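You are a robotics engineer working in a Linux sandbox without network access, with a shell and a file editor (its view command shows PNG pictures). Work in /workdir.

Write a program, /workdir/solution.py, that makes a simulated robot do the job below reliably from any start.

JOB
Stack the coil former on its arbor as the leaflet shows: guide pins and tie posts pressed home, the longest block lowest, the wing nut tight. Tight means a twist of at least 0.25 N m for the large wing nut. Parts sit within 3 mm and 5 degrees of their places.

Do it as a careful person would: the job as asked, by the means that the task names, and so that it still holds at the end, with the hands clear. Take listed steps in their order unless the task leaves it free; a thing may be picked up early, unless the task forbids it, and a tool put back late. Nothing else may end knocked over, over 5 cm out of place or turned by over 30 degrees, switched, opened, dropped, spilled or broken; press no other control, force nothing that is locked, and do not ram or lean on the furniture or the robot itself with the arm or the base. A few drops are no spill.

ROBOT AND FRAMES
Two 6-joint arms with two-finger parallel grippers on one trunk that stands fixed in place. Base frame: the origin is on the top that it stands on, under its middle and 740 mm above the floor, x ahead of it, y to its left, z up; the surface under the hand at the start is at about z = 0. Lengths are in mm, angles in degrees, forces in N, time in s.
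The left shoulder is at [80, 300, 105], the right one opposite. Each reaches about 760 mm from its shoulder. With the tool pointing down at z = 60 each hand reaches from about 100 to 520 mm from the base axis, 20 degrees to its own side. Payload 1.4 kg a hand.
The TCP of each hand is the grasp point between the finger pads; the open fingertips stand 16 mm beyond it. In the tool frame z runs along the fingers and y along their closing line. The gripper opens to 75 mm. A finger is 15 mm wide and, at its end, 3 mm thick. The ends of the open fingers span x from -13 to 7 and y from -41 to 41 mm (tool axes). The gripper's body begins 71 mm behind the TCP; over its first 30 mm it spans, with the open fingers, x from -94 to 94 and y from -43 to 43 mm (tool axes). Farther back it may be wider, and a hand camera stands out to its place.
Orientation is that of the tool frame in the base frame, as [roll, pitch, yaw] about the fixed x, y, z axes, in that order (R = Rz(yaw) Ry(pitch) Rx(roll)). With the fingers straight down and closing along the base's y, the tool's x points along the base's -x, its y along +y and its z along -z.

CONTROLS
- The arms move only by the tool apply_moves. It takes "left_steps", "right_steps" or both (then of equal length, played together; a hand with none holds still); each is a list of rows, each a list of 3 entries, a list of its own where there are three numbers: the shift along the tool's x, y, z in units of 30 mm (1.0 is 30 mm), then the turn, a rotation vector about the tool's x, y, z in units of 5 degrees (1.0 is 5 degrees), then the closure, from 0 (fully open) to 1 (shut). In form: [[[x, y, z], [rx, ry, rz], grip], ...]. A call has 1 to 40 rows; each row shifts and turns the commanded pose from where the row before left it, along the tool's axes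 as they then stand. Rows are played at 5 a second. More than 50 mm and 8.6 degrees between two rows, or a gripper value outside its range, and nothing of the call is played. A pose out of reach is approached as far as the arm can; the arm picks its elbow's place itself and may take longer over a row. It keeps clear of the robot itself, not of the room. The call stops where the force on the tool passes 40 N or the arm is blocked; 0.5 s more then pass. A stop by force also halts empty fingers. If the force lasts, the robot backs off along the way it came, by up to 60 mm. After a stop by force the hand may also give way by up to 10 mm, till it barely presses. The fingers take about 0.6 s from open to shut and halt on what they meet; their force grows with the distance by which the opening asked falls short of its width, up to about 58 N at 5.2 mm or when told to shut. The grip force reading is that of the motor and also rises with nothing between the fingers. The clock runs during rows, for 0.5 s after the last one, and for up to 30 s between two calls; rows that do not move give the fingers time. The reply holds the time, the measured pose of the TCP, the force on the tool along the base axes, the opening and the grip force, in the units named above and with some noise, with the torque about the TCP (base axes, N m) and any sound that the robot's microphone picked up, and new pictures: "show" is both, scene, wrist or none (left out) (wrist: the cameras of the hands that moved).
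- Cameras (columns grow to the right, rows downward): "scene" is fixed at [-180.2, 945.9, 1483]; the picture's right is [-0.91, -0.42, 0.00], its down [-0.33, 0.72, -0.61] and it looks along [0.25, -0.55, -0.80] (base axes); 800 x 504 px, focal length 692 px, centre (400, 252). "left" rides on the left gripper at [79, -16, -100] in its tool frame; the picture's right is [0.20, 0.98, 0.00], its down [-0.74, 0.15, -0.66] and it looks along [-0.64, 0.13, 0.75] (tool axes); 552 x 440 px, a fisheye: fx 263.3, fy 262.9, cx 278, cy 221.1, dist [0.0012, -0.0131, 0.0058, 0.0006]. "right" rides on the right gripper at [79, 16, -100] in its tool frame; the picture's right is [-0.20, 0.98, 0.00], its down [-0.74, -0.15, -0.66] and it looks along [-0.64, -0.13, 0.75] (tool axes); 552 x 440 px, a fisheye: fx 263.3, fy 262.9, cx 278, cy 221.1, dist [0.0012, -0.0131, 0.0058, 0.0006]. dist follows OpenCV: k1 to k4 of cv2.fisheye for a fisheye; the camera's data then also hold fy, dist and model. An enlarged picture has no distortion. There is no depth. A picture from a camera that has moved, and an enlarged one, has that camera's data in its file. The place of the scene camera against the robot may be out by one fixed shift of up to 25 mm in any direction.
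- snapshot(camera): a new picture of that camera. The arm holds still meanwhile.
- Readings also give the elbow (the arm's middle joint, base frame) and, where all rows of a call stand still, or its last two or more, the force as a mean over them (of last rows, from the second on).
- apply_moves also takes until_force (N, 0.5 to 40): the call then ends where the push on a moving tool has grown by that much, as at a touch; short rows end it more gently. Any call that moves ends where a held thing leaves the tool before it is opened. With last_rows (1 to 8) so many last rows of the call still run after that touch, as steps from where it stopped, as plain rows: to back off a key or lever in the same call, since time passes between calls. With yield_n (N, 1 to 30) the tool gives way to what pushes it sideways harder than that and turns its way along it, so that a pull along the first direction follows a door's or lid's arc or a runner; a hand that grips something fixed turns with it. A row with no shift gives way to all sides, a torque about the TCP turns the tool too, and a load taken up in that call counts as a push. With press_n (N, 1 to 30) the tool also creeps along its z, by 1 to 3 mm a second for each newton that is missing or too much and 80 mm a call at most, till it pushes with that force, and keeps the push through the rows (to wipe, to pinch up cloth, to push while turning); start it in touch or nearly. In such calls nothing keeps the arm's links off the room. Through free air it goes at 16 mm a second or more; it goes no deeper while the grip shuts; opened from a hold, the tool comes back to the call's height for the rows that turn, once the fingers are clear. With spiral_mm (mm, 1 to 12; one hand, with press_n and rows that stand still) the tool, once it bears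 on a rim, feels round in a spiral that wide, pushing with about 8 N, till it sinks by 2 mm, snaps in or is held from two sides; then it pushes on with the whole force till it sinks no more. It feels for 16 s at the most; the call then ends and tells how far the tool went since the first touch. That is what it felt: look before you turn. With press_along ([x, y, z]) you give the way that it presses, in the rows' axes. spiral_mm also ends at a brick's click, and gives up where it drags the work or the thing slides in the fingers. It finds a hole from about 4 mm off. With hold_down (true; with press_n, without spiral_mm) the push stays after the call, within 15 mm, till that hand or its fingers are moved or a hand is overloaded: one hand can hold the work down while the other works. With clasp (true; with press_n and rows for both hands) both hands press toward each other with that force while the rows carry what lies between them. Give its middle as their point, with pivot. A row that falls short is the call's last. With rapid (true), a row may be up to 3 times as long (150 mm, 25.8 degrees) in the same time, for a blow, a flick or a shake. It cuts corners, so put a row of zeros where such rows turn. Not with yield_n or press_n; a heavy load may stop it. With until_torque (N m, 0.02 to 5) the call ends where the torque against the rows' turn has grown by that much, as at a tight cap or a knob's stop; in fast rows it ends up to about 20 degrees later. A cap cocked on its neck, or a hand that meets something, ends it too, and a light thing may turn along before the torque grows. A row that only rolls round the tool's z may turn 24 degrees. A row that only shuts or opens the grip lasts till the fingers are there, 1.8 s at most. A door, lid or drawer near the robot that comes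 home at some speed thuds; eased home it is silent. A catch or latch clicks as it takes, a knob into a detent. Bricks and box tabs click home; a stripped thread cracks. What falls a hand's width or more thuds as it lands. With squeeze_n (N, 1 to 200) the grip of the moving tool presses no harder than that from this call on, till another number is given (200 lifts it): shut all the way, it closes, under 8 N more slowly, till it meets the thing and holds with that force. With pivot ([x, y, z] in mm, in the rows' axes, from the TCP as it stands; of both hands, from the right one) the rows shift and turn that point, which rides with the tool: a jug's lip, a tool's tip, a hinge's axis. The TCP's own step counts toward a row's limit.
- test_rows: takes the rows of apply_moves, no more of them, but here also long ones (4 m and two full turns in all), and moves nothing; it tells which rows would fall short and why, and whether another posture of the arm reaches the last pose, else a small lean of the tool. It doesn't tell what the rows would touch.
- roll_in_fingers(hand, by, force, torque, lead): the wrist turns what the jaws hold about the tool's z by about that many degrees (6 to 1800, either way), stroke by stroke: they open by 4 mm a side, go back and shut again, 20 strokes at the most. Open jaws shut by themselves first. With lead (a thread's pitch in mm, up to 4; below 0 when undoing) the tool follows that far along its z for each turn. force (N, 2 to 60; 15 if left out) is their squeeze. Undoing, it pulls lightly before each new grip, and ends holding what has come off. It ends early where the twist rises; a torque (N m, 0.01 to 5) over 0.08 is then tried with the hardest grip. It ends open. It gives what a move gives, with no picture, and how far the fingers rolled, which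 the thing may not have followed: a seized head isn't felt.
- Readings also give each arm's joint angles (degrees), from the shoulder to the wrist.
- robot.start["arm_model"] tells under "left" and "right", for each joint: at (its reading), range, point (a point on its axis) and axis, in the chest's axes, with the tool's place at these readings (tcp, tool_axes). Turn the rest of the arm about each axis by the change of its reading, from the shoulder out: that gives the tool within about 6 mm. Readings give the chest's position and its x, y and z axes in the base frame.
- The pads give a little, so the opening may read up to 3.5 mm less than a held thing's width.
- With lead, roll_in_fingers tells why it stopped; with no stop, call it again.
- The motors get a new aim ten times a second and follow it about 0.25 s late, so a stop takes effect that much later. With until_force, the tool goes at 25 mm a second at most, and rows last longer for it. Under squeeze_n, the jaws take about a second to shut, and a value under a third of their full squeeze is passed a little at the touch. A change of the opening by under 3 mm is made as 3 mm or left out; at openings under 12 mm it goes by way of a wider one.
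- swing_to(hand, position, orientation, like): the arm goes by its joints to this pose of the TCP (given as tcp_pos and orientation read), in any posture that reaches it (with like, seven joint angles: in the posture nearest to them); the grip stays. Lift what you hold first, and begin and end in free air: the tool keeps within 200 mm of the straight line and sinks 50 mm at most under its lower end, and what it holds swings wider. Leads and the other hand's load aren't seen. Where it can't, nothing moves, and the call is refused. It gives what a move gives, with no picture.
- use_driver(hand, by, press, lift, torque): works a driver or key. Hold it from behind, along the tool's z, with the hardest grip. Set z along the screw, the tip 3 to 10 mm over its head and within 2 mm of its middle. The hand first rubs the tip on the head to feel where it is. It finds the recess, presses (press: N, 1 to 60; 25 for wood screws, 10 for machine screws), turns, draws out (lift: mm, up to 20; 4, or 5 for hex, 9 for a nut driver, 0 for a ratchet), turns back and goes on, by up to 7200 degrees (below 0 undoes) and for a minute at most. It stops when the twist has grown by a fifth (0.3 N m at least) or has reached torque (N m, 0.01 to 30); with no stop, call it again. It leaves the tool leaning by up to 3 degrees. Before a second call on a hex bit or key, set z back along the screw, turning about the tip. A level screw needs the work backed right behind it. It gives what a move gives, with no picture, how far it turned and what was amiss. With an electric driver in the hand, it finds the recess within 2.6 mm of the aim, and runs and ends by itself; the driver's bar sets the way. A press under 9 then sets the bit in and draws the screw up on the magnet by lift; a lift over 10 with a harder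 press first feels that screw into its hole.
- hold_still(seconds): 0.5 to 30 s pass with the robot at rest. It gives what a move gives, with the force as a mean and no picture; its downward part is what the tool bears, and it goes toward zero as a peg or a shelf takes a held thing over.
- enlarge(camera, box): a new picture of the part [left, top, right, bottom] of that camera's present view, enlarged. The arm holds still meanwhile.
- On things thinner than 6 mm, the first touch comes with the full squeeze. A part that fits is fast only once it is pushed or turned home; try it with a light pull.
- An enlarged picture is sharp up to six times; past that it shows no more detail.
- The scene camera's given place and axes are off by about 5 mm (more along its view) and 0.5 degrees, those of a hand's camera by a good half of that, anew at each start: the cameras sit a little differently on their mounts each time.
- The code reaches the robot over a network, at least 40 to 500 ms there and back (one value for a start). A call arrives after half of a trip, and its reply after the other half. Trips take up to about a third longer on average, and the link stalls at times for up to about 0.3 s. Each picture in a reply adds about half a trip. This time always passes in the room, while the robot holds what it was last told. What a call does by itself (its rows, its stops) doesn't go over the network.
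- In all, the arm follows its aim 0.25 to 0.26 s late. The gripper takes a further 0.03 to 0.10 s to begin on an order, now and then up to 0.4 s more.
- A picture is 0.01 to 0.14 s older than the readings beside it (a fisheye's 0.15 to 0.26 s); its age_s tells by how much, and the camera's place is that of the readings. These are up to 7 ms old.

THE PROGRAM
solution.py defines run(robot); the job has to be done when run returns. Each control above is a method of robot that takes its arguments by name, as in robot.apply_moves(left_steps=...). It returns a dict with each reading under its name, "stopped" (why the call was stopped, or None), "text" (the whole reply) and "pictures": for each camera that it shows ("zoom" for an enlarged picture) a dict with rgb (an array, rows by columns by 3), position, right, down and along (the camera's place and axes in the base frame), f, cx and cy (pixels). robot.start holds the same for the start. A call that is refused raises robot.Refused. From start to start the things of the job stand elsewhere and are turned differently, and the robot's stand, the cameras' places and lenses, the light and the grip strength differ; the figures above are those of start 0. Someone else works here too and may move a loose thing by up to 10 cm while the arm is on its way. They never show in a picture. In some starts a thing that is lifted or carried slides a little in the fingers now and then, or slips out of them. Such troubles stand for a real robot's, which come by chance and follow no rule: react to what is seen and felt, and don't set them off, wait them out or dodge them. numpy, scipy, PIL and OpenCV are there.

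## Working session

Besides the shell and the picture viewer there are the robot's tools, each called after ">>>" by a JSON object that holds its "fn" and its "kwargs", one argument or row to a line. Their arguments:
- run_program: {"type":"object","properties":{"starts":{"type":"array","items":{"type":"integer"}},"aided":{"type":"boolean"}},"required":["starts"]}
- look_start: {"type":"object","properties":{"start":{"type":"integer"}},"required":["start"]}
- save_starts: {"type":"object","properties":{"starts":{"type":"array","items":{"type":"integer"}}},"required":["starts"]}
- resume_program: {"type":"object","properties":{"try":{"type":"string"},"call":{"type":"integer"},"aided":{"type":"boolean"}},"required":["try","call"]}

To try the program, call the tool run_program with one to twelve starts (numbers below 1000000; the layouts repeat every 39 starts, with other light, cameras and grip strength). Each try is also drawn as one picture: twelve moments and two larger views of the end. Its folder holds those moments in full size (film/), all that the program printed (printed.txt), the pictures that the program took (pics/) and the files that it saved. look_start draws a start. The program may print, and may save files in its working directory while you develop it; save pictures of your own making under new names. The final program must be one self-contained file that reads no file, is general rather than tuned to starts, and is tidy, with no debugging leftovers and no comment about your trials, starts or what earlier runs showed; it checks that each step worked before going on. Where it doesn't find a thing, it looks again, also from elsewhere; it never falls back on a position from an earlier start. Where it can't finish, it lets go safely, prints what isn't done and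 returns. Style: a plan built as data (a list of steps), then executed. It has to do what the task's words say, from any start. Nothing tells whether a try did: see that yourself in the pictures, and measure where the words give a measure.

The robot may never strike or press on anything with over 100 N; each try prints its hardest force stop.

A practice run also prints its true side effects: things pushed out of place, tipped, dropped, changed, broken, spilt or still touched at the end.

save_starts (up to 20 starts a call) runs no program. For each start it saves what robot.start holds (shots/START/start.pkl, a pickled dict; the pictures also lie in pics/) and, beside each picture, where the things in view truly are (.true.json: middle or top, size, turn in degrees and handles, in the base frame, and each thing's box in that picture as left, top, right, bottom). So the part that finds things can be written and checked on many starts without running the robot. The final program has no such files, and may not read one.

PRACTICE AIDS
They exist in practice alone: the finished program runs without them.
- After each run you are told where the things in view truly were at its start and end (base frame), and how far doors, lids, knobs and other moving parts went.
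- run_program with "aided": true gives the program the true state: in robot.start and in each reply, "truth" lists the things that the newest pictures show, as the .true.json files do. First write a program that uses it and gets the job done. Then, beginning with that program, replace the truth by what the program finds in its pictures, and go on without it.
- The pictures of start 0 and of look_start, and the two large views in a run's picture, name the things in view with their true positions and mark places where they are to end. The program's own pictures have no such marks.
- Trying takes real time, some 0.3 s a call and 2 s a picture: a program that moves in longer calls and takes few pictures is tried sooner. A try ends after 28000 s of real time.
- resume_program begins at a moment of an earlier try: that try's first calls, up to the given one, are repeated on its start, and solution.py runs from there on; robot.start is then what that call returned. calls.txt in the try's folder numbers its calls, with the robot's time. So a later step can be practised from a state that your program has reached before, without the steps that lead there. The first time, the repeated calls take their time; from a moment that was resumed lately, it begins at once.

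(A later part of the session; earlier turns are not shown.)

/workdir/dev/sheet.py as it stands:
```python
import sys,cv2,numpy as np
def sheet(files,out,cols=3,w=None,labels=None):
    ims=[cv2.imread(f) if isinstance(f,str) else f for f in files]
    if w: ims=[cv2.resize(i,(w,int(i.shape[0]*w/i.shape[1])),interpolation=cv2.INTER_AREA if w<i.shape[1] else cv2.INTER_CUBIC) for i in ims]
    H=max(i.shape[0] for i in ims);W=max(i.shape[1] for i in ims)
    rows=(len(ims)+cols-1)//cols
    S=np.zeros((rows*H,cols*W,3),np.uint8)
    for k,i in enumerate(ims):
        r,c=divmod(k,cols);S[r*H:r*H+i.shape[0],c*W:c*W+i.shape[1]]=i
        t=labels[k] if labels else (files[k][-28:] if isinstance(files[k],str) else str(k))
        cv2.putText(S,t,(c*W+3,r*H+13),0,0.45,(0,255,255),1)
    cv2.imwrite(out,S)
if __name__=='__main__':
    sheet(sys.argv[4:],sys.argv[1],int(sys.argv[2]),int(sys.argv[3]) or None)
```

```bash
cd /workdir && cat dev/n.sh; grep -n "MARK\|Setback" runs/029_start250/notes.txt | cut -c1-200 | head -60; cat dev/dbg.py; cat tmp/cut.py
```

```text
#!/bin/bash
# n.sh RUN from to : notes between two call numbers, or between two marks with m
if [[ $2 == m* ]]; then sed -n "/MARK ${2#m}\$/,/MARK ${3#m}\$/p" /workdir/runs/$1/notes.txt; else awk -v a=$2 -v b=$3 '$1>=a && $1<=b' /workdir/runs/$1/notes.txt; fi | sed -E 's/ +/ /g; s/\[ /[/g; s/ \]/]/g' | cut -c1-130
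1:64 164s MARK 0
12:86 215s MARK 1
23:108 269s MARK c
24:108 269s MARK 2
33:133 350s MARK 3
42:156 399s MARK 4
51:176 448s MARK 13
65:209 560s MARK 14
71:217 606s Setback: the tie post is no longer where it was.
80:240 700s Setback: the tie post is no longer where it was.
81:253 739s Setback: no tie post lies within reach.
82:276 833s Setback: no tie post lies within reach.
83:362 1156s Setback: no tie post lies within reach.
84:373 1208s Setback: no tie post lies within reach.
85:460 1526s Setback: no tie post lies within reach.
86:476 1600s Setback: no tie post lies within reach.
87:530 1783s Setback: no tie post lies within reach.
88:598 2005s Setback: no tie post lies within reach.
89:611 2069s Setback: no tie post lies within reach.
90:629 2141s Setback: no tie post lies within reach.

# ---- dev tracing
def _wrap(cls,name,after):
    f=getattr(cls,name)
    def g(s,*a,**k):
        r=f(s,*a,**k);after(s,r,*a,**k);return r
    setattr(cls,name,g)
def _lean(g): return round(float(np.degrees(np.arccos(np.clip(-g[2,2],-1,1)))*np.sign(-g[2,0] or 1)))
_wrap(Handler,'choose',lambda s,r,st:r.hand and print('choose',st.kind.name,r.hand.name,round(r.rating),'lean',_lean(r.grip),where(r.grip).round(),'at',r.thing.middle.round()))
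_wrap(Handler,'put_down',lambda s,r,h,p:print('put down at',where(p).round()))
_wrap(Handler,'drag_out',lambda s,r,t:print('dragged',t[0].kind.name))
SEAT=[np.eye(4)]
_mo=Handler.move_out
def _move_out(s,g,*a):
    if g.hand: T=g.thing.pose@g.grip;print('move out',g.thing.kind.name,g.hand.name,round(g.rating),'at',g.thing.middle.round(),'w',g.width,g.opening,'tilt',round(np.degrees(np.arccos(np.clip(-T[2,2],-1,1)))),'roll',round(np.degrees(np.arcsin(T[2,1]))),'skew',round(np.degrees(np.arcsin(min(1,abs(T[:3,1]@g.thing.pose[:3,g.thing.kind.long_axis]))))))
    _mo(s,g,*a)
Handler.move_out=_move_out
_rub=rub
def rub(h,seat,r): print('  rub',r);_rub(h,seat,r)
_dip=dip
def dip(h,seat,rim,depth,sway):
    _dip(h,seat,rim,depth,sway);print('  dip',rim,depth,untwist(inverse(seat)@h.load).round(1),'F',h.force[2])
_fo=Hand.follow
def _follow(s,path,pace=TRAVEL,free=True,strain=0.0,**o):
    try: _fo(s,path,pace,free,strain,**o)
    finally:
        if s.closure==1 and not s.held: print('  torque',s.torque,'yaw',yaw_of(s.pose,Y).round(1),'w',s.opening,'F',s.force.round())
Hand.follow=_follow
def _fetched(s,r,st): SEAT[0]=r[1].seat;print('placing',round(r[1].rating),'low',r[1].low)
_wrap(Handler,'fetch',_fetched)
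_fit=fit;LAST=[]
def fit(*a,**k):
    F=_fit(*a,**k);LAST.append((a[0],F));return F
def _sup(shape): return round(float(max([F.support for sh,F in LAST if sh is shape],default=0)),2)
_sl=Handler.sight_load
def _sight_load(s,h,watched=False):
    old=h.hold;sh=h.held.kind.shape;LAST.clear()
    try: _sl(s,h,watched)
    finally: print('  load',_sup(sh),untwist(h.hold@inverse(old)).round(1),'w',h.opening,*(('at',untwist(inverse(SEAT[0])@h.pose@h.hold).round(1),'F',h.force[2]) if watched else ()))
Handler.sight_load=_sight_load
_la=Handler.look_again
def _look_again(s,h,t):
    old=t.pose;LAST.clear()
    try: _la(s,h,t)
    finally: print('  again',_sup(t.kind.shape),t.pose is not None and untwist(inverse(old)@t.pose).round(1))
Handler.look_again=_look_again
_ss=Builder.sight_seated
def _sight_seated(s,t,seat,*a,**k):
    LAST.clear()
    try: return _ss(s,t,seat,*a,**k)
    finally: print('  seated',_sup(t.kind.shape),t.pose is not None and untwist(inverse(seat)@t.pose).round(1))
Builder.sight_seated=_sight_seated
_co=carry_out
def carry_out(b,st):
    k=[s is st for s in ASSEMBLY]
    if True in k: mark(b,str(k.index(True)))
    elif st is CLEARING[0]: mark(b,'c')
    _co(b,st)
def save_world(w,name='world.pkl'):
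    pickle.dump(dict(things=[(t.kind.name,t.pose) for t in w.things],placed=[t.placed for t in w.things],errors=[h.model.errors for h in w.hands],
      sightings=[w.calibration.sightings[h] for h in w.hands],floor=w.floor,bench=w.bench,last_seen=w.last_seen,
      hands=[dict(aim=h.aim,joints=h.joints,extra_trail=h.extra_trail,closure=h.closure,balance=h.balance,mount=h.model.mount,hold=h.hold,held=h.held and w.things.index(h.held),first=dict(h.first_picture,rgb=h.first_picture['rgb']*0)) for h in w.hands]),open(name,'wb'))
def load_world(cls,robot,path):
    D=pickle.load(open(path,'rb'));K={k.name:k for k in globals().values() if isinstance(k,Kind)}
    st=dict(robot.start);st['pictures']={n:dict(d['first'],rgb=d['first']['rgb']+1) for n,d in zip(('left','right'),D['hands'])};robot.start=st
    w=cls(robot);w.things=[Thing(K[k],p,pl) for (k,p),pl in zip(D['things'],D['placed'])];w.arbor=w.calibration.arbor=w.things[0];w.floor=D['floor'];w.bench=D['bench'];w.last_seen=D.get('last_seen')
    for h,d,e,s in zip(w.hands,D['hands'],D['errors'],D['sightings']):
        h.model.errors=e;h.model.mount=d['mount'];w.calibration.sightings[h]=s;h.held=d['held'] and w.things[d['held']]
        for k in('aim','joints','extra_trail','closure','balance','hold'): setattr(h,k,d.get(k,getattr(h,k)))
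    return w
def mark(w,tag):
    save_world(w,f'state_{tag}.pkl');save_world(w);print('MARK',tag)

WALL_LIMIT=2700
PLAN=ASSEMBLY[:2]+CLEARING+[ASSEMBLY[2],stacked(BLUE,5),stacked(WHITE,17)]+ASSEMBLY[13:]
ASSEMBLY[3:5]=PLAN[-6:-4]
```

```bash
cd /workdir && cat src/70_world.py src/65_search.py
```

```text
# ------------------------------------------------------------------------------------------------------- world

TALLEST, LOWEST_FLIGHT = 120.0, 10.0    # floors for the hands while something is lost, and while nothing is
UNSEEN = Kind("unseen", Shape([box((280, 430), (-260, 260), (110, BASE_TOP + SHAFT)),     # arbor and leaflet
                               box((530, 570), (-450, 450), (110, 260))], step=20, spacing=20))


def steepness(sight):
    return np.degrees(np.arcsin(-sight[..., Z]))


class World:
    """The two hands and all that is known about the table."""

    def __init__(self, robot):
        self.hands = left, right = Hand(robot, "left"), Hand(robot, "right")
        left.partner, right.partner = right, left
        self.arbor = Thing(ARBOR)
        self.things = [self.arbor, Thing(UNSEEN, np.eye(4))]
        self.things += [Thing(kind) for kind, count in LOOSE.items() for _ in range(count)]
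        self.bench = np.array([(-60.0, -420.0), (680.0, 420.0)])
        self.floor = TALLEST            # the hands stay above this
        self.last_seen = None           # where a thing was that has been lost
        self.setbacks = 0               # in the present step; each of them leads to other grips and viewpoints
        self.calibration = Calibration(self.hands, self.arbor)

    def all(self, kind):
        return [thing for thing in self.things if thing.kind is kind]

    def lost(self, kind):
        return [thing for thing in self.all(kind) if thing.pose is None]

    def bodies(self, without=()):
        """All that stands or lies somewhere, as (shape, pose, allowance)."""
        held = [hand.held for hand in self.hands]
        bodies = [(thing.kind.shape, thing.pose, 0.3 if thing.placed or thing is self.arbor else 2.0)
                  for thing in self.things if thing.pose is not None and thing not in (*without, *held)]
        return bodies + ([] if self.arbor.pose is None else [(SOCKET.shape, self.arbor.pose, -0.5)])

    def blockers(self, *without):
        """All that may hide something from a camera."""
        loads = [(hand.held.kind.shape, hand.load, 1.5) for hand in self.hands
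                 if hand.held not in (None, *without)]
        return self.bodies(without) + loads + [(gripper(round(hand.opening)), hand.pose, 1.0) for hand in self.hands]

    def go(self, hand, joints, opening=None):
        """Take a free way to these joint angles, first setting the fingers to the opening if one is given."""
        if opening:
            hand.prepare_grip(opening)
        if abs(joints - hand.joints).max() > 2:
            hand.follow(Space(self, hand).route(joints), CARRY if hand.held else TRAVEL)
            hand.model.offset = np.zeros(3)
        elif hand.grip_is_due:
            hand.play([hand.aim])
        if not hand.anchored:
            hand.anchor()

    def look_at(self, hand, target, distances, cost, blockers=()):
        self.go(hand, Space(self, hand).vantage(np.asarray(target, float), distances, cost, blockers), OPEN)
        return View(hand, hand.picture())

    def closeup(self, hand, point, span):
        """An enlarged view of about so many mm round a point."""
        whole = View(hand, hand.first_picture)
        half = np.clip(span / 2 / norm(point - whole.eye) * whole.picture["f"], 46, 150)
        centre = np.clip(whole.pixels(point), half, np.array(whole.image.shape[1::-1]) - half)
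        return View(hand, hand.picture(np.concatenate([centre - half, centre + half]).round().astype(int).tolist()))

    # -- getting to know the arms

    def sight_fingers(self, view):
        """Learn from the open fingers how the camera sits on its mount."""
        shape = Shape(fingers(view.hand.opening, 2), step=2)
        guesses = [shift(*view.pose[:3, Z] * depth) @ view.tool for depth in range(-8, 9, 2)]
        found = best_of(fit(shape, view.tool, view.pose, ArmModel.SPREAD[9:15], [view], None, guess=guess)
                        for guess in align(shape, guesses, 6, [view], None)[:3])
        if found.support > 0.3:
            self.calibration.add(view, found, of_arbor=False)

    def sight_arbor(self, view, start, doubt, blockers=()):
        """Fit the arbor in the camera's frame; the camera's place and aim are in doubt by so many degrees."""
        tilts = np.linspace(-doubt, doubt, 5 if doubt > 2 else 3 if doubt > 0.5 else 1) * (doubt > 0.5)
        guesses = [start @ turn(X, a) @ turn(Y, b) @ turn(Z, c) for a in tilts for b in tilts for c in tilts[::2]]
        spread = doubt * np.array([4, 4, 4, 1, 1, 1])
        return best_of(fit(ARBOR.shape, start, view.pose, spread, [view], blockers, guess=guess)
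                       for guess in align(ARBOR.shape, guesses, 2 + 7 * doubt, [view], blockers)[:6])

    def find_arbor(self, hand):
        for y in (0, 130, -130, 260, -260, 60, -60):
            view = self.look_at(hand, (360, y, 80), (330, 370, 410, 450),
                                lambda joints, sight: abs(steepness(sight) - 48) + 0.1 * norm(joints - REST))
            for rough in search(ARBOR, view, [], self.bench, 5, spread=(20, 20, 15, 4, 4, 6)):
                if rough.support > 0.4:
                    level = shift(*where(rough.pose)[:2], BASE_TOP) @ turn(Z, yaw_of(rough.pose) % 180)
                    found = self.sight_arbor(view, level, 5)
                    if found.support > 0.72 and found.seen > 0.6:
                        self.arbor.pose = level
                        self.calibration.add(view, found)
                        self.calibration.solve(4)
                        return view
        raise Setback("the arbor was not found")

    def calibrate(self, hand, views):
        """Look at the arbor from postures as unlike as can be, and correct the arm's model by what is seen."""
        def cost(joints, sight):
            unlike = cdist(joints * weights, np.array([REST] + [view.joints for view in views]) * weights).min(1)
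            return np.maximum(abs(steepness(sight) - 42) - 17, 0) * 5 - unlike

        weights = np.array([1, 1, 0.8, 0.6, 0.8, 0.4])
        for _ in range(12):
            self.bench = BENCH + where(self.arbor.pose)[:2]
            with contextlib.suppress(Setback):
                self.go(hand, Space(self, hand).vantage(carry(self.arbor.pose, (0, 0, 45)), (230, 280, 330), cost))
            views.append(View(hand, hand.picture()))
            known = sum(of_arbor for _, of_arbor, *_ in self.calibration.sightings[hand])
            found = self.sight_arbor(views[-1], self.arbor.pose, (6, 4, 3, 2, 1.5, 1)[min(known, 5)])
            if found.support > 0.7:
                self.calibration.add(views[-1], found)
                self.sight_fingers(views[-1])
                self.calibration.solve(3)
                if known >= 6:
                    return views
        raise Setback(f"the {hand.name} camera does not make out the arbor")

    def get_ready(self):
        """Calibrate both arms, and find the leaflet, which leans back behind the arbor, and the parts."""
        left, right = self.hands
        for hand in self.hands:
            hand.anchor()
            self.sight_fingers(View(hand, hand.first_picture))
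        self.go(right, REST)
        views = self.calibrate(left, [self.find_arbor(left)])
        self.go(left, REST)
        views += self.calibrate(right, [])
        self.things.remove(self.all(UNSEEN)[0])
        for view in views:
            view.pose = view.hand.model.camera(view.joints)
        starts = [shift(*where(self.arbor.pose)[:2]) @ shift(x, y) @ turn(Y, 30)
                  for x in (170, 190, 210) for y in range(-100, 101, 25)]
        fits = [fit(LEAFLET.shape, start, shift(*where(start)), (20, 20, 1, 0.3, 1, 5), views, self.bodies(),
                    (12, 10, 7, 4, 2)) for start in starts]
        self.things.append(Thing(LEAFLET, best_of(fits).pose))
        self.find_lost()

    # -- finding the loose things

    def locate(self, kind, pose, view, blockers, enough=0.55):
        """The fit for a thing that should be at this pose, or failing that near it, if the view bears that out."""
        middle, fits = shift(*carry(pose, kind.shape.middle)), []
        spreads = [LYING] if self.last_seen is None else [LYING, LEANING]
        for reach, turns, rises in ((6, (-5, 0, 5), 0), (20, range(-24, 25, 6), (-6, 0, 6))):
            guesses = list(about(middle, *grid(turns, rises)) @ pose)
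            if kind is NUT:
                guesses += guesses_at(kind, (*where(middle)[:2], bottom(kind, pose)))
            fits.append(best_fit(kind, view, guesses, reach, spreads, blockers, 6 if kind is NUT else 3))
            if fits[0].support > 0.7:
                break
        found = best_of(fits)
        if found.support > enough and found.seen > 0.5 and looks_like(kind, view, found.pose, blockers) > 0.2:
            return found
        return None

    def locate_pin(self, pose, view, blockers, reach=3):
        """Likewise for a pin that stands in its block, where it may lean a little."""
        neck = pose @ shift(z=20)
        guesses = [neck @ turn(X, a) @ turn(Y, b) @ shift(z=-20) for a in (-2.5, 0, 2.5) for b in (-2.5, 0, 2.5)]
        spread = (reach / 2, reach / 2, reach / 3, 2.5, 2.5, 0.01)
        found = best_of(fit(PIN.shape, pose, neck, spread, [view], blockers, guess=guess)
                        for guess in align(PIN.shape, guesses, reach, [view], blockers)[:4])
        return found if found.support > 0.55 else None

    def spot(self, kind, view):
        """Give lost things of this kind a place where the view, and a closer one, show them."""
        fallen = self.last_seen is not None
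        on_tray = kind is PLATE and not fallen
        candidates = search(kind, view, self.blockers(), self.bench, len(self.lost(kind)) + 2, RIB_TOP * on_tray)
        if fallen:
            candidates = itertools.chain(candidates, search_fallen(kind, view, self.blockers(), self.bench, self.last_seen))
        for found in candidates:
            blockers = self.blockers()
            middle = carry(found.pose, kind.shape.middle)
            gap = min(shape.distance(carry(inverse(pose), [middle]))[0] for shape, pose, _ in blockers)
            if (found.support < 0.4 or found.seen < 0.6 or gap < (0.5 if fallen else 3)
                    or looks_like(kind, view, found.pose, blockers) < 0.2):
                continue
            if kind.shape.radius < 30 or found.support < 0.8 or kind in LOOKALIKES or fallen:
                close = self.closeup(view.hand, middle, 200)
                found = self.locate(kind, found.pose, close, blockers)
                if found and kind in LOOKALIKES:
                    rivals = [best_fit(rival, close, guesses_at(rival, middle[:2], yaw_of(found.pose)), 14, [LYING], blockers)
                              for rival in LOOKALIKES if rival is not kind]
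                    if found.support < max([0.65] + [rival.support for rival in rivals]):
                        continue
            if found:
                self.lost(kind)[0].pose = found.pose
                if on_tray:
                    self.things.append(Thing(RIBS, found.pose))
                if not self.lost(kind):
                    return

    def spot_pins(self, view):
        """Give lost pins a place where they stand in their block."""
        block = self.all(PIN_BLOCK)[0].pose
        for x in (-25, 25):
            pose = block @ shift(x, 0, 5)
            taken = any(pin.pose is not None and norm(where(pin.pose) - where(pose)) < 10 for pin in self.all(PIN))
            blockers = self.blockers()
            if self.lost(PIN) and not taken and view.shows(carry(pose, [(0, 0, 40), (0, 0, 108)]), blockers).all():
                found = self.locate_pin(pose, self.closeup(view.hand, carry(pose, (0, 0, 65)), 180), blockers)
                if found:
                    self.lost(PIN)[0].pose = found.pose

    def tall_bodies(self):
        return [body for body in self.bodies() if carry(body[1], body[0].corners)[:, Z].max() > 32]

    def places_near(self, point, radius):
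        """A grid of the places on the table round a point that are free and within reach."""
        cells = box(*(np.arange(low + 30, high - 20, 40) for low, high in self.bench.T), (10,))
        reach = cdist(cells, [arm_base(1), arm_base(-1)]).min(1)
        room = np.min([shape.distance(carry(inverse(pose), cells + (0, 0, up)))
                       for shape, pose, _ in self.tall_bodies() for up in (0, 30)], 0)
        near = norm((cells - point)[:, :2]) < radius
        return cells[near & (reach > 90) & (reach < 680) & (cells[:, X] > 20) & (room > 5)]

    def survey(self, cells, near, steep):
        """Look these places over, down at this angle and outward from a point, till every loose thing is found."""
        tall, unseen = self.tall_bodies(), np.ones(len(cells), bool)
        while unseen.any() and any(self.lost(kind) for kind in LOOSE):
            crowd = (cdist(cells, cells[unseen]) < 170).sum(1)
            best = np.argmax(np.where(unseen, np.sqrt(crowd) - norm((cells - near)[:, :2]) / 90, -np.inf))
            hand = self.hands[int(cells[best, Y] < 0)]
            unseen &= norm(cells - cells[best]) > 50
            try:
                self.floor = TALLEST
                self.go(hand.partner, REST)
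                view = self.look_at(hand, cells[best], (260, 300, 340, 380, 420), lambda joints, sight: (
                    abs(steepness(sight) - steep) + 0.1 * norm(joints - hand.joints)), tall)
            except Setback:
                continue
            finally:
                self.floor = LOWEST_FLIGHT
            for kind in LOOSE:
                if kind is PIN and not self.lost(PIN_BLOCK):
                    self.spot_pins(view)
                if self.lost(kind) and (kind is not PIN or self.last_seen is not None):
                    self.spot(kind, view)
            ring = cells[:, None] + [(40, 0, 0), (-40, 0, 0), (0, 40, 0), (0, -40, 0)]
            clear = view.shows(ring.reshape(-1, 3), []).reshape(-1, 4).all(1)
            unseen &= ~(clear & view.shows(cells, tall) & (unit(view.eye - cells)[:, Z] > 0.65))

    def find_lost(self):
        """Search round where something was last seen, farther with each setback, or else the whole table."""
        near = where(self.arbor.pose) if self.last_seen is None else self.last_seen
        for n, steep in enumerate(np.roll((62, 50, 72), -(self.setbacks // 2))):
            radius = np.inf if self.last_seen is None else 100 if n else 150 * self.setbacks
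            self.survey(self.places_near(near, radius), near, steep)
            self.survey(carry(self.arbor.pose, NOOKS), near, steep)
            if len(self.lost(PIN)) == LOOSE[PIN] and n < 2:
                self.all(PIN_BLOCK)[0].pose = self.all(POST_BLOCK)[0].pose = None


# --------------------------------------------------------------------------------------------- finding things

LYING = (5, 5, 1.2, 0.8, 0.8, 7)        # how far a thing that lies on the table may be from a guess
LEANING = (8, 8, 8, 10, 10, 10)         # and one that has fallen onto something


def tint_of(kind, colours):
    return TINTS[kind.tint](*np.moveaxis(colours + 8, -1, 0))


def looks_like(kind, view, pose, blockers):
    """How much of its tint the picture has where a thing of this kind would be."""
    shape = kind.shape
    points = shape.cloud[~shape.hides(carry(inverse(pose), view.eye), shape.cloud, -0.3)]
    points = carry(pose, points)
    points = points[view.shows(points, blockers)]
    return np.median(tint_of(kind, view.sample(view.image, view.pixels(points)[None]))) if len(points) else 0.0


@functools.lru_cache(maxsize=None)
def footprints(kind, cell):
    """Filters that answer to the kind's outline on a map with cells of this size, for a ring of turns."""
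    half = int((kind.shape.radius + 14) / cell)
    filters = {}
    for yaw in range(0, 180, 15):
        inside = np.zeros((2 * half + 1,) * 2, np.uint8)
        for hull in kind.shape.hulls:
            corners = carry(turn(Z, yaw) @ kind.rests[0], hull.points)[:, :2] / cell + half
            cv2.fillConvexPoly(inside, cv2.convexHull(corners.round().astype(np.int32)), 1)
        away = cv2.distanceTransform(1 - inside, cv2.DIST_L2, 3) * cell
        around = (away > 4) & (away < 13)
        filters[yaw] = np.float32(inside / inside.sum() - around / around.sum())
    return filters


def blobs(kind, view, cover, height, bench):
    """Places and turns at which a map of the table at this height shows the kind's colour and outline."""
    cell = 2.5
    x, y = np.meshgrid(*(np.arange(max(view.eye[axis] - 400, low), min(view.eye[axis] + 400, high), cell)
                         for axis, (low, high) in enumerate(bench.T)))
    points = np.stack([x, y, np.full(x.shape, height)], -1)
    pixels = view.pixels(points)
    usable = view.frames(points) & (unit(view.eye - points)[..., Z] > 0.4) & (view.sample(cover, pixels) < 0.1)
    tints = np.float32(tint_of(kind, view.sample(view.image, pixels)).clip(0, 1) * usable)
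    filters = footprints(kind, cell)
    answers = np.array([cv2.filter2D(tints, -1, kernel, borderType=cv2.BORDER_CONSTANT) for kernel in filters.values()])
    best = answers.max(0) * usable
    while best.max() > 0.2:
        at = np.unravel_index(best.argmax(), best.shape)
        yield x[at], y[at], list(filters)[answers[(slice(None), *at)].argmax()]
        best[np.hypot(x - x[at], y - y[at]) < 0.8 * kind.shape.radius] = 0


def best_fit(kind, view, guesses, reach, spreads, blockers, tries=3):
    """The best supported fit that starts from one of the guesses; a later spread has to fit clearly better."""
    starts, best = [], best_of([])
    for pose in align(kind.shape, guesses, reach, [view], blockers)[:tries]:
        middle = carry(pose, kind.shape.middle)
        guess = min(guesses, key=lambda guess: 1e4 * abs(guess - pose)[:3, :3].sum()
                    + abs(where(guess - pose) @ unit(carry(guess, kind.shape.middle) - view.eye)))
        slide = (middle - view.eye) * (carry(guess, kind.shape.middle) - middle)[Z] / (middle - view.eye)[Z]
        starts.append((shift(*slide) @ pose, shift(*middle + slide)))
    for n, spread in enumerate(spreads):
        found = best_of(fit(kind.shape, *start, spread, [view], blockers) for start in starts)
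        if found.support > best.support + 0.12 * n:
            best = found
        if best.support > 0.7:
            break
    return best


def guesses_at(kind, place, yaw=None):
    """Poses of a thing that lies on this place, turned about so or in any way."""
    if yaw is None or kind is NUT:
        yaws = range(0, kind.period, 15)
    else:
        yaws = [yaw + half + off for half in range(0, kind.period, 180) for off in (-7, 0, 7)]
    return [shift(*place) @ turn(Z, each) @ rest for rest in kind.rests for each in yaws]


def face_height(kind):
    """The height above the table of what a camera mostly sees of a lying thing."""
    top = carry(kind.rests[0], kind.shape.hulls[0].points)[:, Z].max()
    return top if kind.rests[0][Z, Z] > 0.9 else top / 2


def search(kind, view, blockers, bench, count, level=0.0, spread=LYING):
    """Fits for the likeliest places of this kind at a level above the table; at most so many places are tried."""
    for x, y, yaw in itertools.islice(blobs(kind, view, view.cover(blockers), level + face_height(kind), bench), count):
        yield best_fit(kind, view, guesses_at(kind, (x, y, level), yaw), 12, [spread], blockers)


def search_fallen(kind, view, blockers, bench, below):
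    """Fits for a thing that may also lie on the tray or on other things: below where it fell, or by its colour."""
    points = surface(blockers)
    cover = view.cover([body for body in blockers if body[0] is not RIBS.shape])
    coloured = itertools.islice(blobs(kind, view, cover, face_height(kind), bench), 2)
    for *place, reach in [(*below[:2], 45), *((x, y, 25) for x, y, _ in coloured)]:
        heights = points[(norm(points[:, :2] - place) < kind.shape.radius) & (points[:, Z] < 55), Z]
        levels = np.unique(np.percentile([0, *heights], (0, 70, 100)) // 4.5) * 4.5
        ray = (view.eye - (*place, 0)) / view.eye[Z]
        guesses = [guess for level in levels for guess in guesses_at(kind, (*place, 0) + level * ray)]
        yield best_fit(kind, view, guesses, reach, [LYING, LEANING], blockers, 5)
```

```bash
cd /workdir && sed -n 51,92p runs/029_start250/notes.txt | cut -c1-170; cat dev/lib.py | head -120; cat dev/top.py; cat dev/pics.py; ls runs/029_start250 | head -30
```

```text
176 448s MARK 13
176 448s move out tie post right 7 at [ 582. -247.   -0.] w 13 39.0 tilt 31 roll 10 skew 0
179 476s   again 0.83 [-2.4 -1.8 -0.6 -0.2 -0.8 -0. ]
187 500s   again 0.83 [-0.2 -0.   1.2 -0.  -0.5  0. ]
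187 500s put down at [320. -20.   6.]
187 500s choose tie post left 16 lean -55 [-12.  -3.  39.] at [320.   1.   7.]
190 512s   again 0.78 [-0.2  4.3 -1.8  0.3  0.8  0. ]
194 519s   load 0.83 [-0.   0.4 -0.4  0.6 -0.4  1.2] w 11.5
194 519s placing 15 low -10.0
199 534s   load 0.9 [ 0.3 -0.1 -0.6  0.   0.8  0. ] w 11.5 at [ 3.8 -0.7 24.5  0.2 -0.4 -0.1] F -0.12
200 539s   dip 0 5 [ 0.1  0.6 -0.2 -0.  -0.7  0. ] F 2.0
202 539s   load 0.91 [ 0.3 -0.1 -0.2 -0.1 -0.2 -0.2] w 11.5 at [ 1.5  0.2 -0.4 -0.3 -0.5  0. ] F 2.0
202 539s   rub 3
206 553s HEARD snap
209 560s MARK 14
212 595s   again 0.77 [-0.4  2.8 -2.2 -0.6 -0.6  0. ]
213 599s   torque [-0.06  0.    0.04] yaw 15.3 w 0.0 F [ 0. -0.  2.]
214 602s   torque [-0.03  0.03  0.  ] yaw 16.7 w 0.0 F [-6. -1.  4.]
215 605s   torque [-0.02 -0.04  0.01] yaw 15.8 w 0.0 F [-1.  0. -1.]
217 606s   again 0.0 False
217 606s Setback: the tie post is no longer where it was.
232 676s   again 0.8 [ 0.  0.  0.  0. -0. -0.]
233 680s   torque [-0.07  0.01 -0.01] yaw -0.1 w 0.0 F [-0.  0.  1.]
234 683s   torque [-0.04  0.06  0.  ] yaw 0.5 w 0.0 F [-7. -0.  3.]
235 686s   torque [-0.03  0.    0.01] yaw -0.2 w 0.0 F [-0. -0. -1.]
237 687s   again 0.08 [ 0. -0.  0.  0. -0. -0.]
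237 687s dragged tie post
237 687s choose tie post left 13 lean -55 [-12.  -0.  39.] at [492. -50.   6.]
240 700s   again 0.04 False
240 700s Setback: the tie post is no longer where it was.
253 739s Setback: no tie post lies within reach.
276 833s Setback: no tie post lies within reach.
362 1156s Setback: no tie post lies within reach.
373 1208s Setback: no tie post lies within reach.
460 1526s Setback: no tie post lies within reach.
476 1600s Setback: no tie post lies within reach.
530 1783s Setback: no tie post lies within reach.
598 2005s Setback: no tie post lies within reach.
611 2069s Setback: no tie post lies within reach.
629 2141s Setback: no tie post lies within reach.
629 2141s Stopped: the tie post was given up. Not done: press_in tie post, stack wing nut, screw_down wing nut.
"""load all src modules into one namespace"""
import glob,sys,pickle,json,os,re,time
sys.path.insert(0,'/workdir/dev')
from sheet import sheet
for _f in sorted(glob.glob('/workdir/src/[0-9]*.py')):
    exec(compile(open(_f).read(),_f,'exec'))
if os.path.exists('/workdir/tmp/s.png'): os.remove('/workdir/tmp/s.png')
np.set_printoptions(precision=2,suppress=True,linewidth=200)
@functools.lru_cache(maxsize=4)
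def load_log(run):
    L=pickle.load(open(f'/workdir/runs/{run}/log.pkl','rb'))
    files=sorted(glob.glob(f'/workdir/runs/{run}/pics/*.png'),key=lambda f:int(os.path.basename(f).split('_')[0]))
    for k,p in L[0][2]['pictures'].items(): p['file']=f'/workdir/runs/{run}/pics/000_{k}.png'
    files=[f for f in files if not os.path.basename(f).startswith('000_')]
    ps=[p for nm,a,r in L[1:] if not isinstance(r,str) for p in r['pictures'].values()]
    for p,f in zip(ps[::-1],files[::-1]): p['file']=f
    return L
def with_rgb(run,n,r):
    r=dict(r);r['pictures']={k:dict(p,rgb=cv2.imread(p['file'])[:,:,::-1].copy() if os.path.exists(p.get('file','')) else np.ones((440,552,3),np.uint8)) for k,p in r['pictures'].items()};return r
class Replay:
    class Refused(Exception): pass
    class End(BaseException): pass
    def __init__(s,run,until=None):
        s.run=run;s.log=load_log(run);s.n=0;s.start=with_rgb(run,0,s.log[0][2]);s.until=until or len(s.log)-1;s.t=0
    def __getattr__(s,name):
        def call(**k):
            if s.n>=s.until: raise s.End('end of log')
            s.n+=1;nm,args,r=s.log[s.n]
            if nm!=name: raise s.End(f'call {s.n}: {name} but log has {nm}')
            if isinstance(r,str): raise s.Refused(r)
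            s.t=r.get('t',s.t);return with_rgb(s.run,s.n,r)
        return call
def truths(run):
    out={}
    for nm,a,r in load_log(run):
        if isinstance(r,str): continue
        tr=r.get('truth') or []
        for l in (tr.values() if isinstance(tr,dict) else [tr]):
            for t in l:
                c=np.array(t['centre'])
                if not any(norm(c-np.array(o['centre']))<4 for o in out.setdefault(t['name'],[])): out[t['name']].append(t)
    return out
def survey_views(run):
    """Hands and views of a logged run (uncalibrated)"""
    R=Replay(run);H={n:Hand(R,n) for n in('left','right')};V=[]
    for n,(nm,a,r) in enumerate(R.log):
        if nm=='apply_moves' or nm=='swing_to':
            h=H[a['hand'] if nm=='swing_to' else 'left' if 'left_steps' in a else 'right']
            if nm=='swing_to': h.aim=backward(h.reading,h.side)
            else:
                T=forward(h.aim,h.side)
                for s,w,g in a[h.name+'_steps']: T=T@twist(np.r_[np.array(s)*30,np.array(w)*5])
                h.aim=backward(T,h.side)
            if not isinstance(r,str): h.take(r)
        elif nm in('snapshot','enlarge'):
            V.append(View(H[a['camera']],list(with_rgb(run,n,r)['pictures'].values())[0]));V[-1].n=n
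    return H,V
def draw(view,items,k=1,blockers=(),crop=None):
    """items: (shape,pose[,bgr])"""
    im=cv2.resize(view.picture['rgb'][:,:,::-1],None,fx=k,fy=k,interpolation=cv2.INTER_CUBIC)
    for it in items:
        for u in (view.expect(it[0],it[1],blockers)[1]+.5)*k-.5:
            cv2.circle(im,(int(u[0]*16),int(u[1]*16)),10 if k<2 else 14,it[2] if len(it)>2 else (255,0,255),-1,cv2.LINE_AA,4)
    if crop is not None:
        c=view.pixels(np.asarray(crop[0],float));im=cv2.getRectSubPix(im,(crop[1],crop[1]),tuple(float(x) for x in c*k))
    return im
def calibrated(st,run='011'):
    D=pickle.load(open(f'/workdir/tmp/cal_{st}.pkl','rb'));w=World(Replay(f'{run}_start{st}'));w.arbor.pose=D['arbor'];V=[]
    for h in w.hands: h.model.errors=D['errors'][h.name]
    for d in D['views']:
        h=w.hands[d['hand']=='right'];h.joints=d['joints'];V.append(View(h,d['picture']))
    return w,V
def ray(view,px):
    p=view.picture;d=(np.array(px,float)-[p['cx'],p['cy']])/[p['f'],p.get('fy',p['f'])]
    if p.get('model')=='fisheye':
        r=norm(d);a=r
        for _ in range(8): a=r/np.polyval([*p['dist'][::-1],1],a*a)
        d=np.r_[d/r*np.sin(a),np.cos(a)]
    else: d=unit(np.r_[d,1])
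    return view.pose[:3,:3]@d
def on_plane(view,px,z):
    d=ray(view,px);return view.eye+d*(z-view.eye[2])/d[2]
def triangulate(obs):
    A=[];b=[]
    for v,px in obs:
        d=ray(v,px);P=np.eye(3)-np.outer(d,d);A.append(P);b.append(P@v.eye)
    return np.linalg.lstsq(np.vstack(A),np.concatenate(b),rcond=None)[0]
def run_views(run,ns=None):
    """views of a logged run with its final calibration, by call number; things from world.pkl"""
    D=pickle.load(open(f'/workdir/runs/{run}/world.pkl','rb'));R=Replay(run);H={n:Hand(R,n) for n in('left','right')};V={}
    for h,e in zip(H.values(),D['errors']): h.model.errors=e
    for n,(nm,a,r) in enumerate(R.log):
        if nm in('apply_moves','swing_to'):
            h=H[a['hand'] if nm=='swing_to' else 'left' if 'left_steps' in a else 'right']
            if nm=='swing_to': h.aim=backward(h.reading,h.side)
            else:
                T=forward(h.aim,h.side)
                for s,w,g in a[h.name+'_steps']: T=T@twist(np.r_[np.array(s)*30,np.array(w)*5])
                h.aim=backward(T,h.side)
            if not isinstance(r,str): h.take(r)
        elif nm in('snapshot','enlarge') and (ns is None or n in ns):
            V[n]=View(H[a['camera']],list(with_rgb(run,n,r)['pictures'].values())[0])
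    return V,D['things']
def truth_world(n):
    """a World from the saved truth; the arbor's place is only guessed"""
    w=Builder(Fake(n));T=[]
    for f in glob.glob(f'/workdir/shots/{n}/pics/*.true.json'):
        for t in json.load(open(f))['things']:
            if not any(o['name']==t['name'] and norm(np.subtract(o['centre'],t['centre']))<4 for o in T): T.append(t)
    K={'cheek':PLATE,'red':RED,'yellow':YELLOW,'green':GREEN,'blue':BLUE,'white':WHITE,'guide':PIN,'brass':POST,'large':NUT}
    w.things.remove(w.all(UNSEEN)[0]);w.floor=10.
    for t in T:
        k=K.get(t['name'].split()[0]);c=t['centre']
        if k is None or not w.lost(k): continue
        P=shift(c[0],c[1])@turn(Z,t['yaw']-90*(k in(NUT,POST)))@k.rests[int(k is NUT and t['tilt']<95)]
        w.lost(k)[0].pose=shift(c[0],c[1],5) if k is PIN else P
        if k is PLATE: w.things.append(Thing(RIBS,P))
    a,b=[where(t.pose) for t in w.all(PIN)];w.all(PIN_BLOCK)[0].pose=shift(*((a+b)/2)[:2])@turn(Z,np.degrees(np.arctan2(*(a-b)[1::-1])))
    c=np.mean([where(t.pose) for t in w.all(PLATE)],0);pts=np.vstack([carry(P,s.cloud) for s,P,_ in w.bodies()])
    def gap(x,y): return min(ARBOR.shape.distance(carry(inverse(shift(x,y,10)@turn(Z,90)),pts*[1,1,0])).min(),POST_BLOCK.shape.distance(carry(inverse(shift(x-105,y-55)@turn(Z,90)),pts*[1,1,0])).min(),20)-abs(y-c[1]+295)*.05-abs(x-385)*.05
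exec(open('/workdir/dev/lib.py').read())
IM=[]
def top(W,extra=()):
    im=np.full((640,900,3),255,np.uint8);P=lambda p:np.int32(np.c_[450-p[:,1]*.8,560-p[:,0]*.8])
    for sh,pose,_ in list(W.bodies())+list(extra):
        for h in sh.hulls: cv2.polylines(im,[cv2.convexHull(P(carry(pose,h.points)))],True,(0,0,0) if _ is not None else (0,0,255),1,cv2.LINE_AA)
    for c in P(np.vstack([FEET,STANDS,MAST[:1]])): cv2.circle(im,tuple(int(x) for x in c),3,(255,0,0),-1)
    return im
if __name__=='__main__':
  for a in sys.argv[1:]:
    W=replay_from(a,0)[1];IM.append(top(W));IM.append(cv2.imread(glob.glob(f'/workdir/shots/{int(a[-3:])%39}/pics/*scene.png')[0]))
  sheet(IM,'/workdir/tmp/s.png',2,800)
"""pics.py RUN cols width call... : contact sheet of the pictures taken at these calls"""
import sys;sys.path.insert(0,'/workdir/dev')
import pickle,glob,os
from sheet import sheet
def files(run):
    L=pickle.load(open(f'/workdir/runs/{run}/log.pkl','rb'))
    fs=sorted(glob.glob(f'/workdir/runs/{run}/pics/*.png'),key=lambda f:int(os.path.basename(f).split('_')[0]))
    fs=[f for f in fs if not os.path.basename(f).startswith('000_')]
    ns=[n for n,(nm,a,r) in enumerate(L) if n and not isinstance(r,str) for p in r['pictures']]
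    return dict(zip(ns[::-1],fs[::-1]))
if __name__=='__main__':
    out=[];lab=[];run=sys.argv[1]
    for a in sys.argv[4:]:
        if 'start' in a: run=a;continue
        F=files(run);n=max(k for k in F if k<=int(a));out.append(F[n]);lab.append(f'{run[-3:]}:{n}')
    sheet(out,'/workdir/tmp/s.png',int(sys.argv[2]),int(sys.argv[3]),lab)
calls.txt
film
film.png
log.pkl
notes.txt
pics
printed.txt
solution.py
state_0.pkl
state_1.pkl
state_13.pkl
state_14.pkl
state_2.pkl
state_3.pkl
state_4.pkl
state_c.pkl
world.pkl
```

```bash
cd /workdir && export OMP_NUM_THREADS=1 && sed -n 120,200p dev/lib.py; sed -n 209,256p runs/029_start250/calls.txt | cut -c1-150; python dev/pics.py 029_start250 3 480 212 217 232 237 240 253
```

```text
    def gap(x,y): return min(ARBOR.shape.distance(carry(inverse(shift(x,y,10)@turn(Z,90)),pts*[1,1,0])).min(),POST_BLOCK.shape.distance(carry(inverse(shift(x-105,y-55)@turn(Z,90)),pts*[1,1,0])).min(),20)-abs(y-c[1]+295)*.05-abs(x-385)*.05
    x,y=max(((x,y) for x in(285,335,385) for y in c[1]-np.arange(250,345,10)),key=lambda p:gap(*p))
    w.arbor.pose=shift(x,y,BASE_TOP)@turn(Z,90);w.all(POST_BLOCK)[0].pose=shift(x-105,y-55)@turn(Z,90);w.bench=BENCH+[x,y]
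    w.things.append(Thing(LEAFLET,shift(x+192,y)@turn(Y,30)))
    return w
def trace(run,a,b):
    """aim less place of each joint after each call"""
    L=load_log(run);aim={}
    for n,(nm,k,r) in enumerate(L[:b+1]):
        if isinstance(r,str) or nm not in('apply_moves','swing_to'): continue
        name=k.get('hand') or ('left' if 'left_steps' in k else 'right');side=1 if name=='left' else -1
        P=shift(*r[name+'_tcp_pos']);P[:3,:3]=Rotation.from_euler('xyz',r[name+'_orientation'],degrees=True).as_matrix()
        if nm=='swing_to':
            T=shift(*k['position']);T[:3,:3]=Rotation.from_euler('xyz',k['orientation'],degrees=True).as_matrix()
        else:
            T=aim[name]
            for s,w,g in k[name+'_steps']: T=T@twist(np.r_[np.array(s)*30,np.array(w)*5])
        aim[name]=T;q=backward(P,side)
        if n>=a: print(n,name[0],len(k.get(name+'_steps',[])),'q',q.round(1),'lag',(backward(T,side)-q).round(1),'z',round(P[2,3],1),'F',np.round(r[name+'_ft_force']),'w',r[name+'_grip_width'],(r['stopped'] or '')[:40])
def replay_from(run,tag,until=None):
    """(Replay, Builder) at a MARK of a logged run"""
    src=open('/workdir/dev/dbg.py').read();exec(src[src.index('def load_world'):src.index('def mark')],globals())
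    n=int([l for l in open(f'/workdir/runs/{run}/notes.txt') if l.strip().endswith(f'MARK {tag}')][0].split()[0])
    R=Replay(run,until);R.n=n;R.start=[r for _,_,r in R.log[:n+1] if 'left_tcp_pos' in r][-1]
    return R,load_world(Builder,R,f'/workdir/runs/{run}/state_{tag}.pkl')
def spy(shape,IM,R,calls,**k):
    """draw the best fit of this shape in the views at these calls"""
    global fit
    f0=fit;best={}
    def fit(sh,start,frame,spread,views,blockers=(),*a,**kw):
        F=f0(sh,start,frame,spread,views,blockers,*a,**kw)
        if sh is shape and R.n in calls and F.support>best.get(R.n,0):
            best[R.n]=F.support
            for i,v in enumerate(views):
                s=f0(sh,F.pose,frame,[.01]*6,[v],blockers,(2,))
                im=draw(v,[(sh,F.pose),(ARBOR.shape,W.arbor.pose,(0,255,0))],1,[b for b in blockers if b[0] is not ARBOR.shape]);cv2.putText(im,f'{F.support:.2f} own {s.support:.2f} seen {s.seen:.2f}',(60,30),0,.8,(0,255,255),2);IM[R.n,i]=im
        return F
209 559.6 s apply_moves
210 586.3 s apply_moves
211 594.9 s apply_moves
212 595.1 s enlarge
213 599.0 s apply_moves
214 602.0 s apply_moves
215 604.8 s apply_moves
216 606.3 s apply_moves
217 606.6 s enlarge
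218 611.3 s apply_moves
219 611.6 s snapshot
220 616.3 s apply_moves
221 616.5 s snapshot
222 621.9 s apply_moves
223 622.2 s snapshot
224 627.8 s apply_moves
225 628.1 s snapshot
226 632.8 s apply_moves
227 639.2 s apply_moves
228 639.4 s snapshot
229 640.1 s enlarge
230 667.9 s apply_moves
231 676.0 s apply_moves
232 676.2 s enlarge
233 679.9 s apply_moves
234 683.0 s apply_moves
235 685.8 s apply_moves
236 687.3 s apply_moves
237 687.6 s enlarge
238 695.0 s apply_moves
239 700.1 s apply_moves
240 700.4 s enlarge
241 706.0 s apply_moves
242 710.5 s apply_moves
243 710.8 s snapshot
244 713.6 s enlarge
245 718.5 s apply_moves
246 723.1 s apply_moves
247 723.4 s snapshot
248 729.8 s apply_moves
249 732.3 s apply_moves
250 732.6 s snapshot
251 738.9 s apply_moves
252 739.1 s snapshot
253 740.9 s enlarge
254 763.9 s apply_moves
255 764.2 s snapshot
256 770.9 s apply_moves
```

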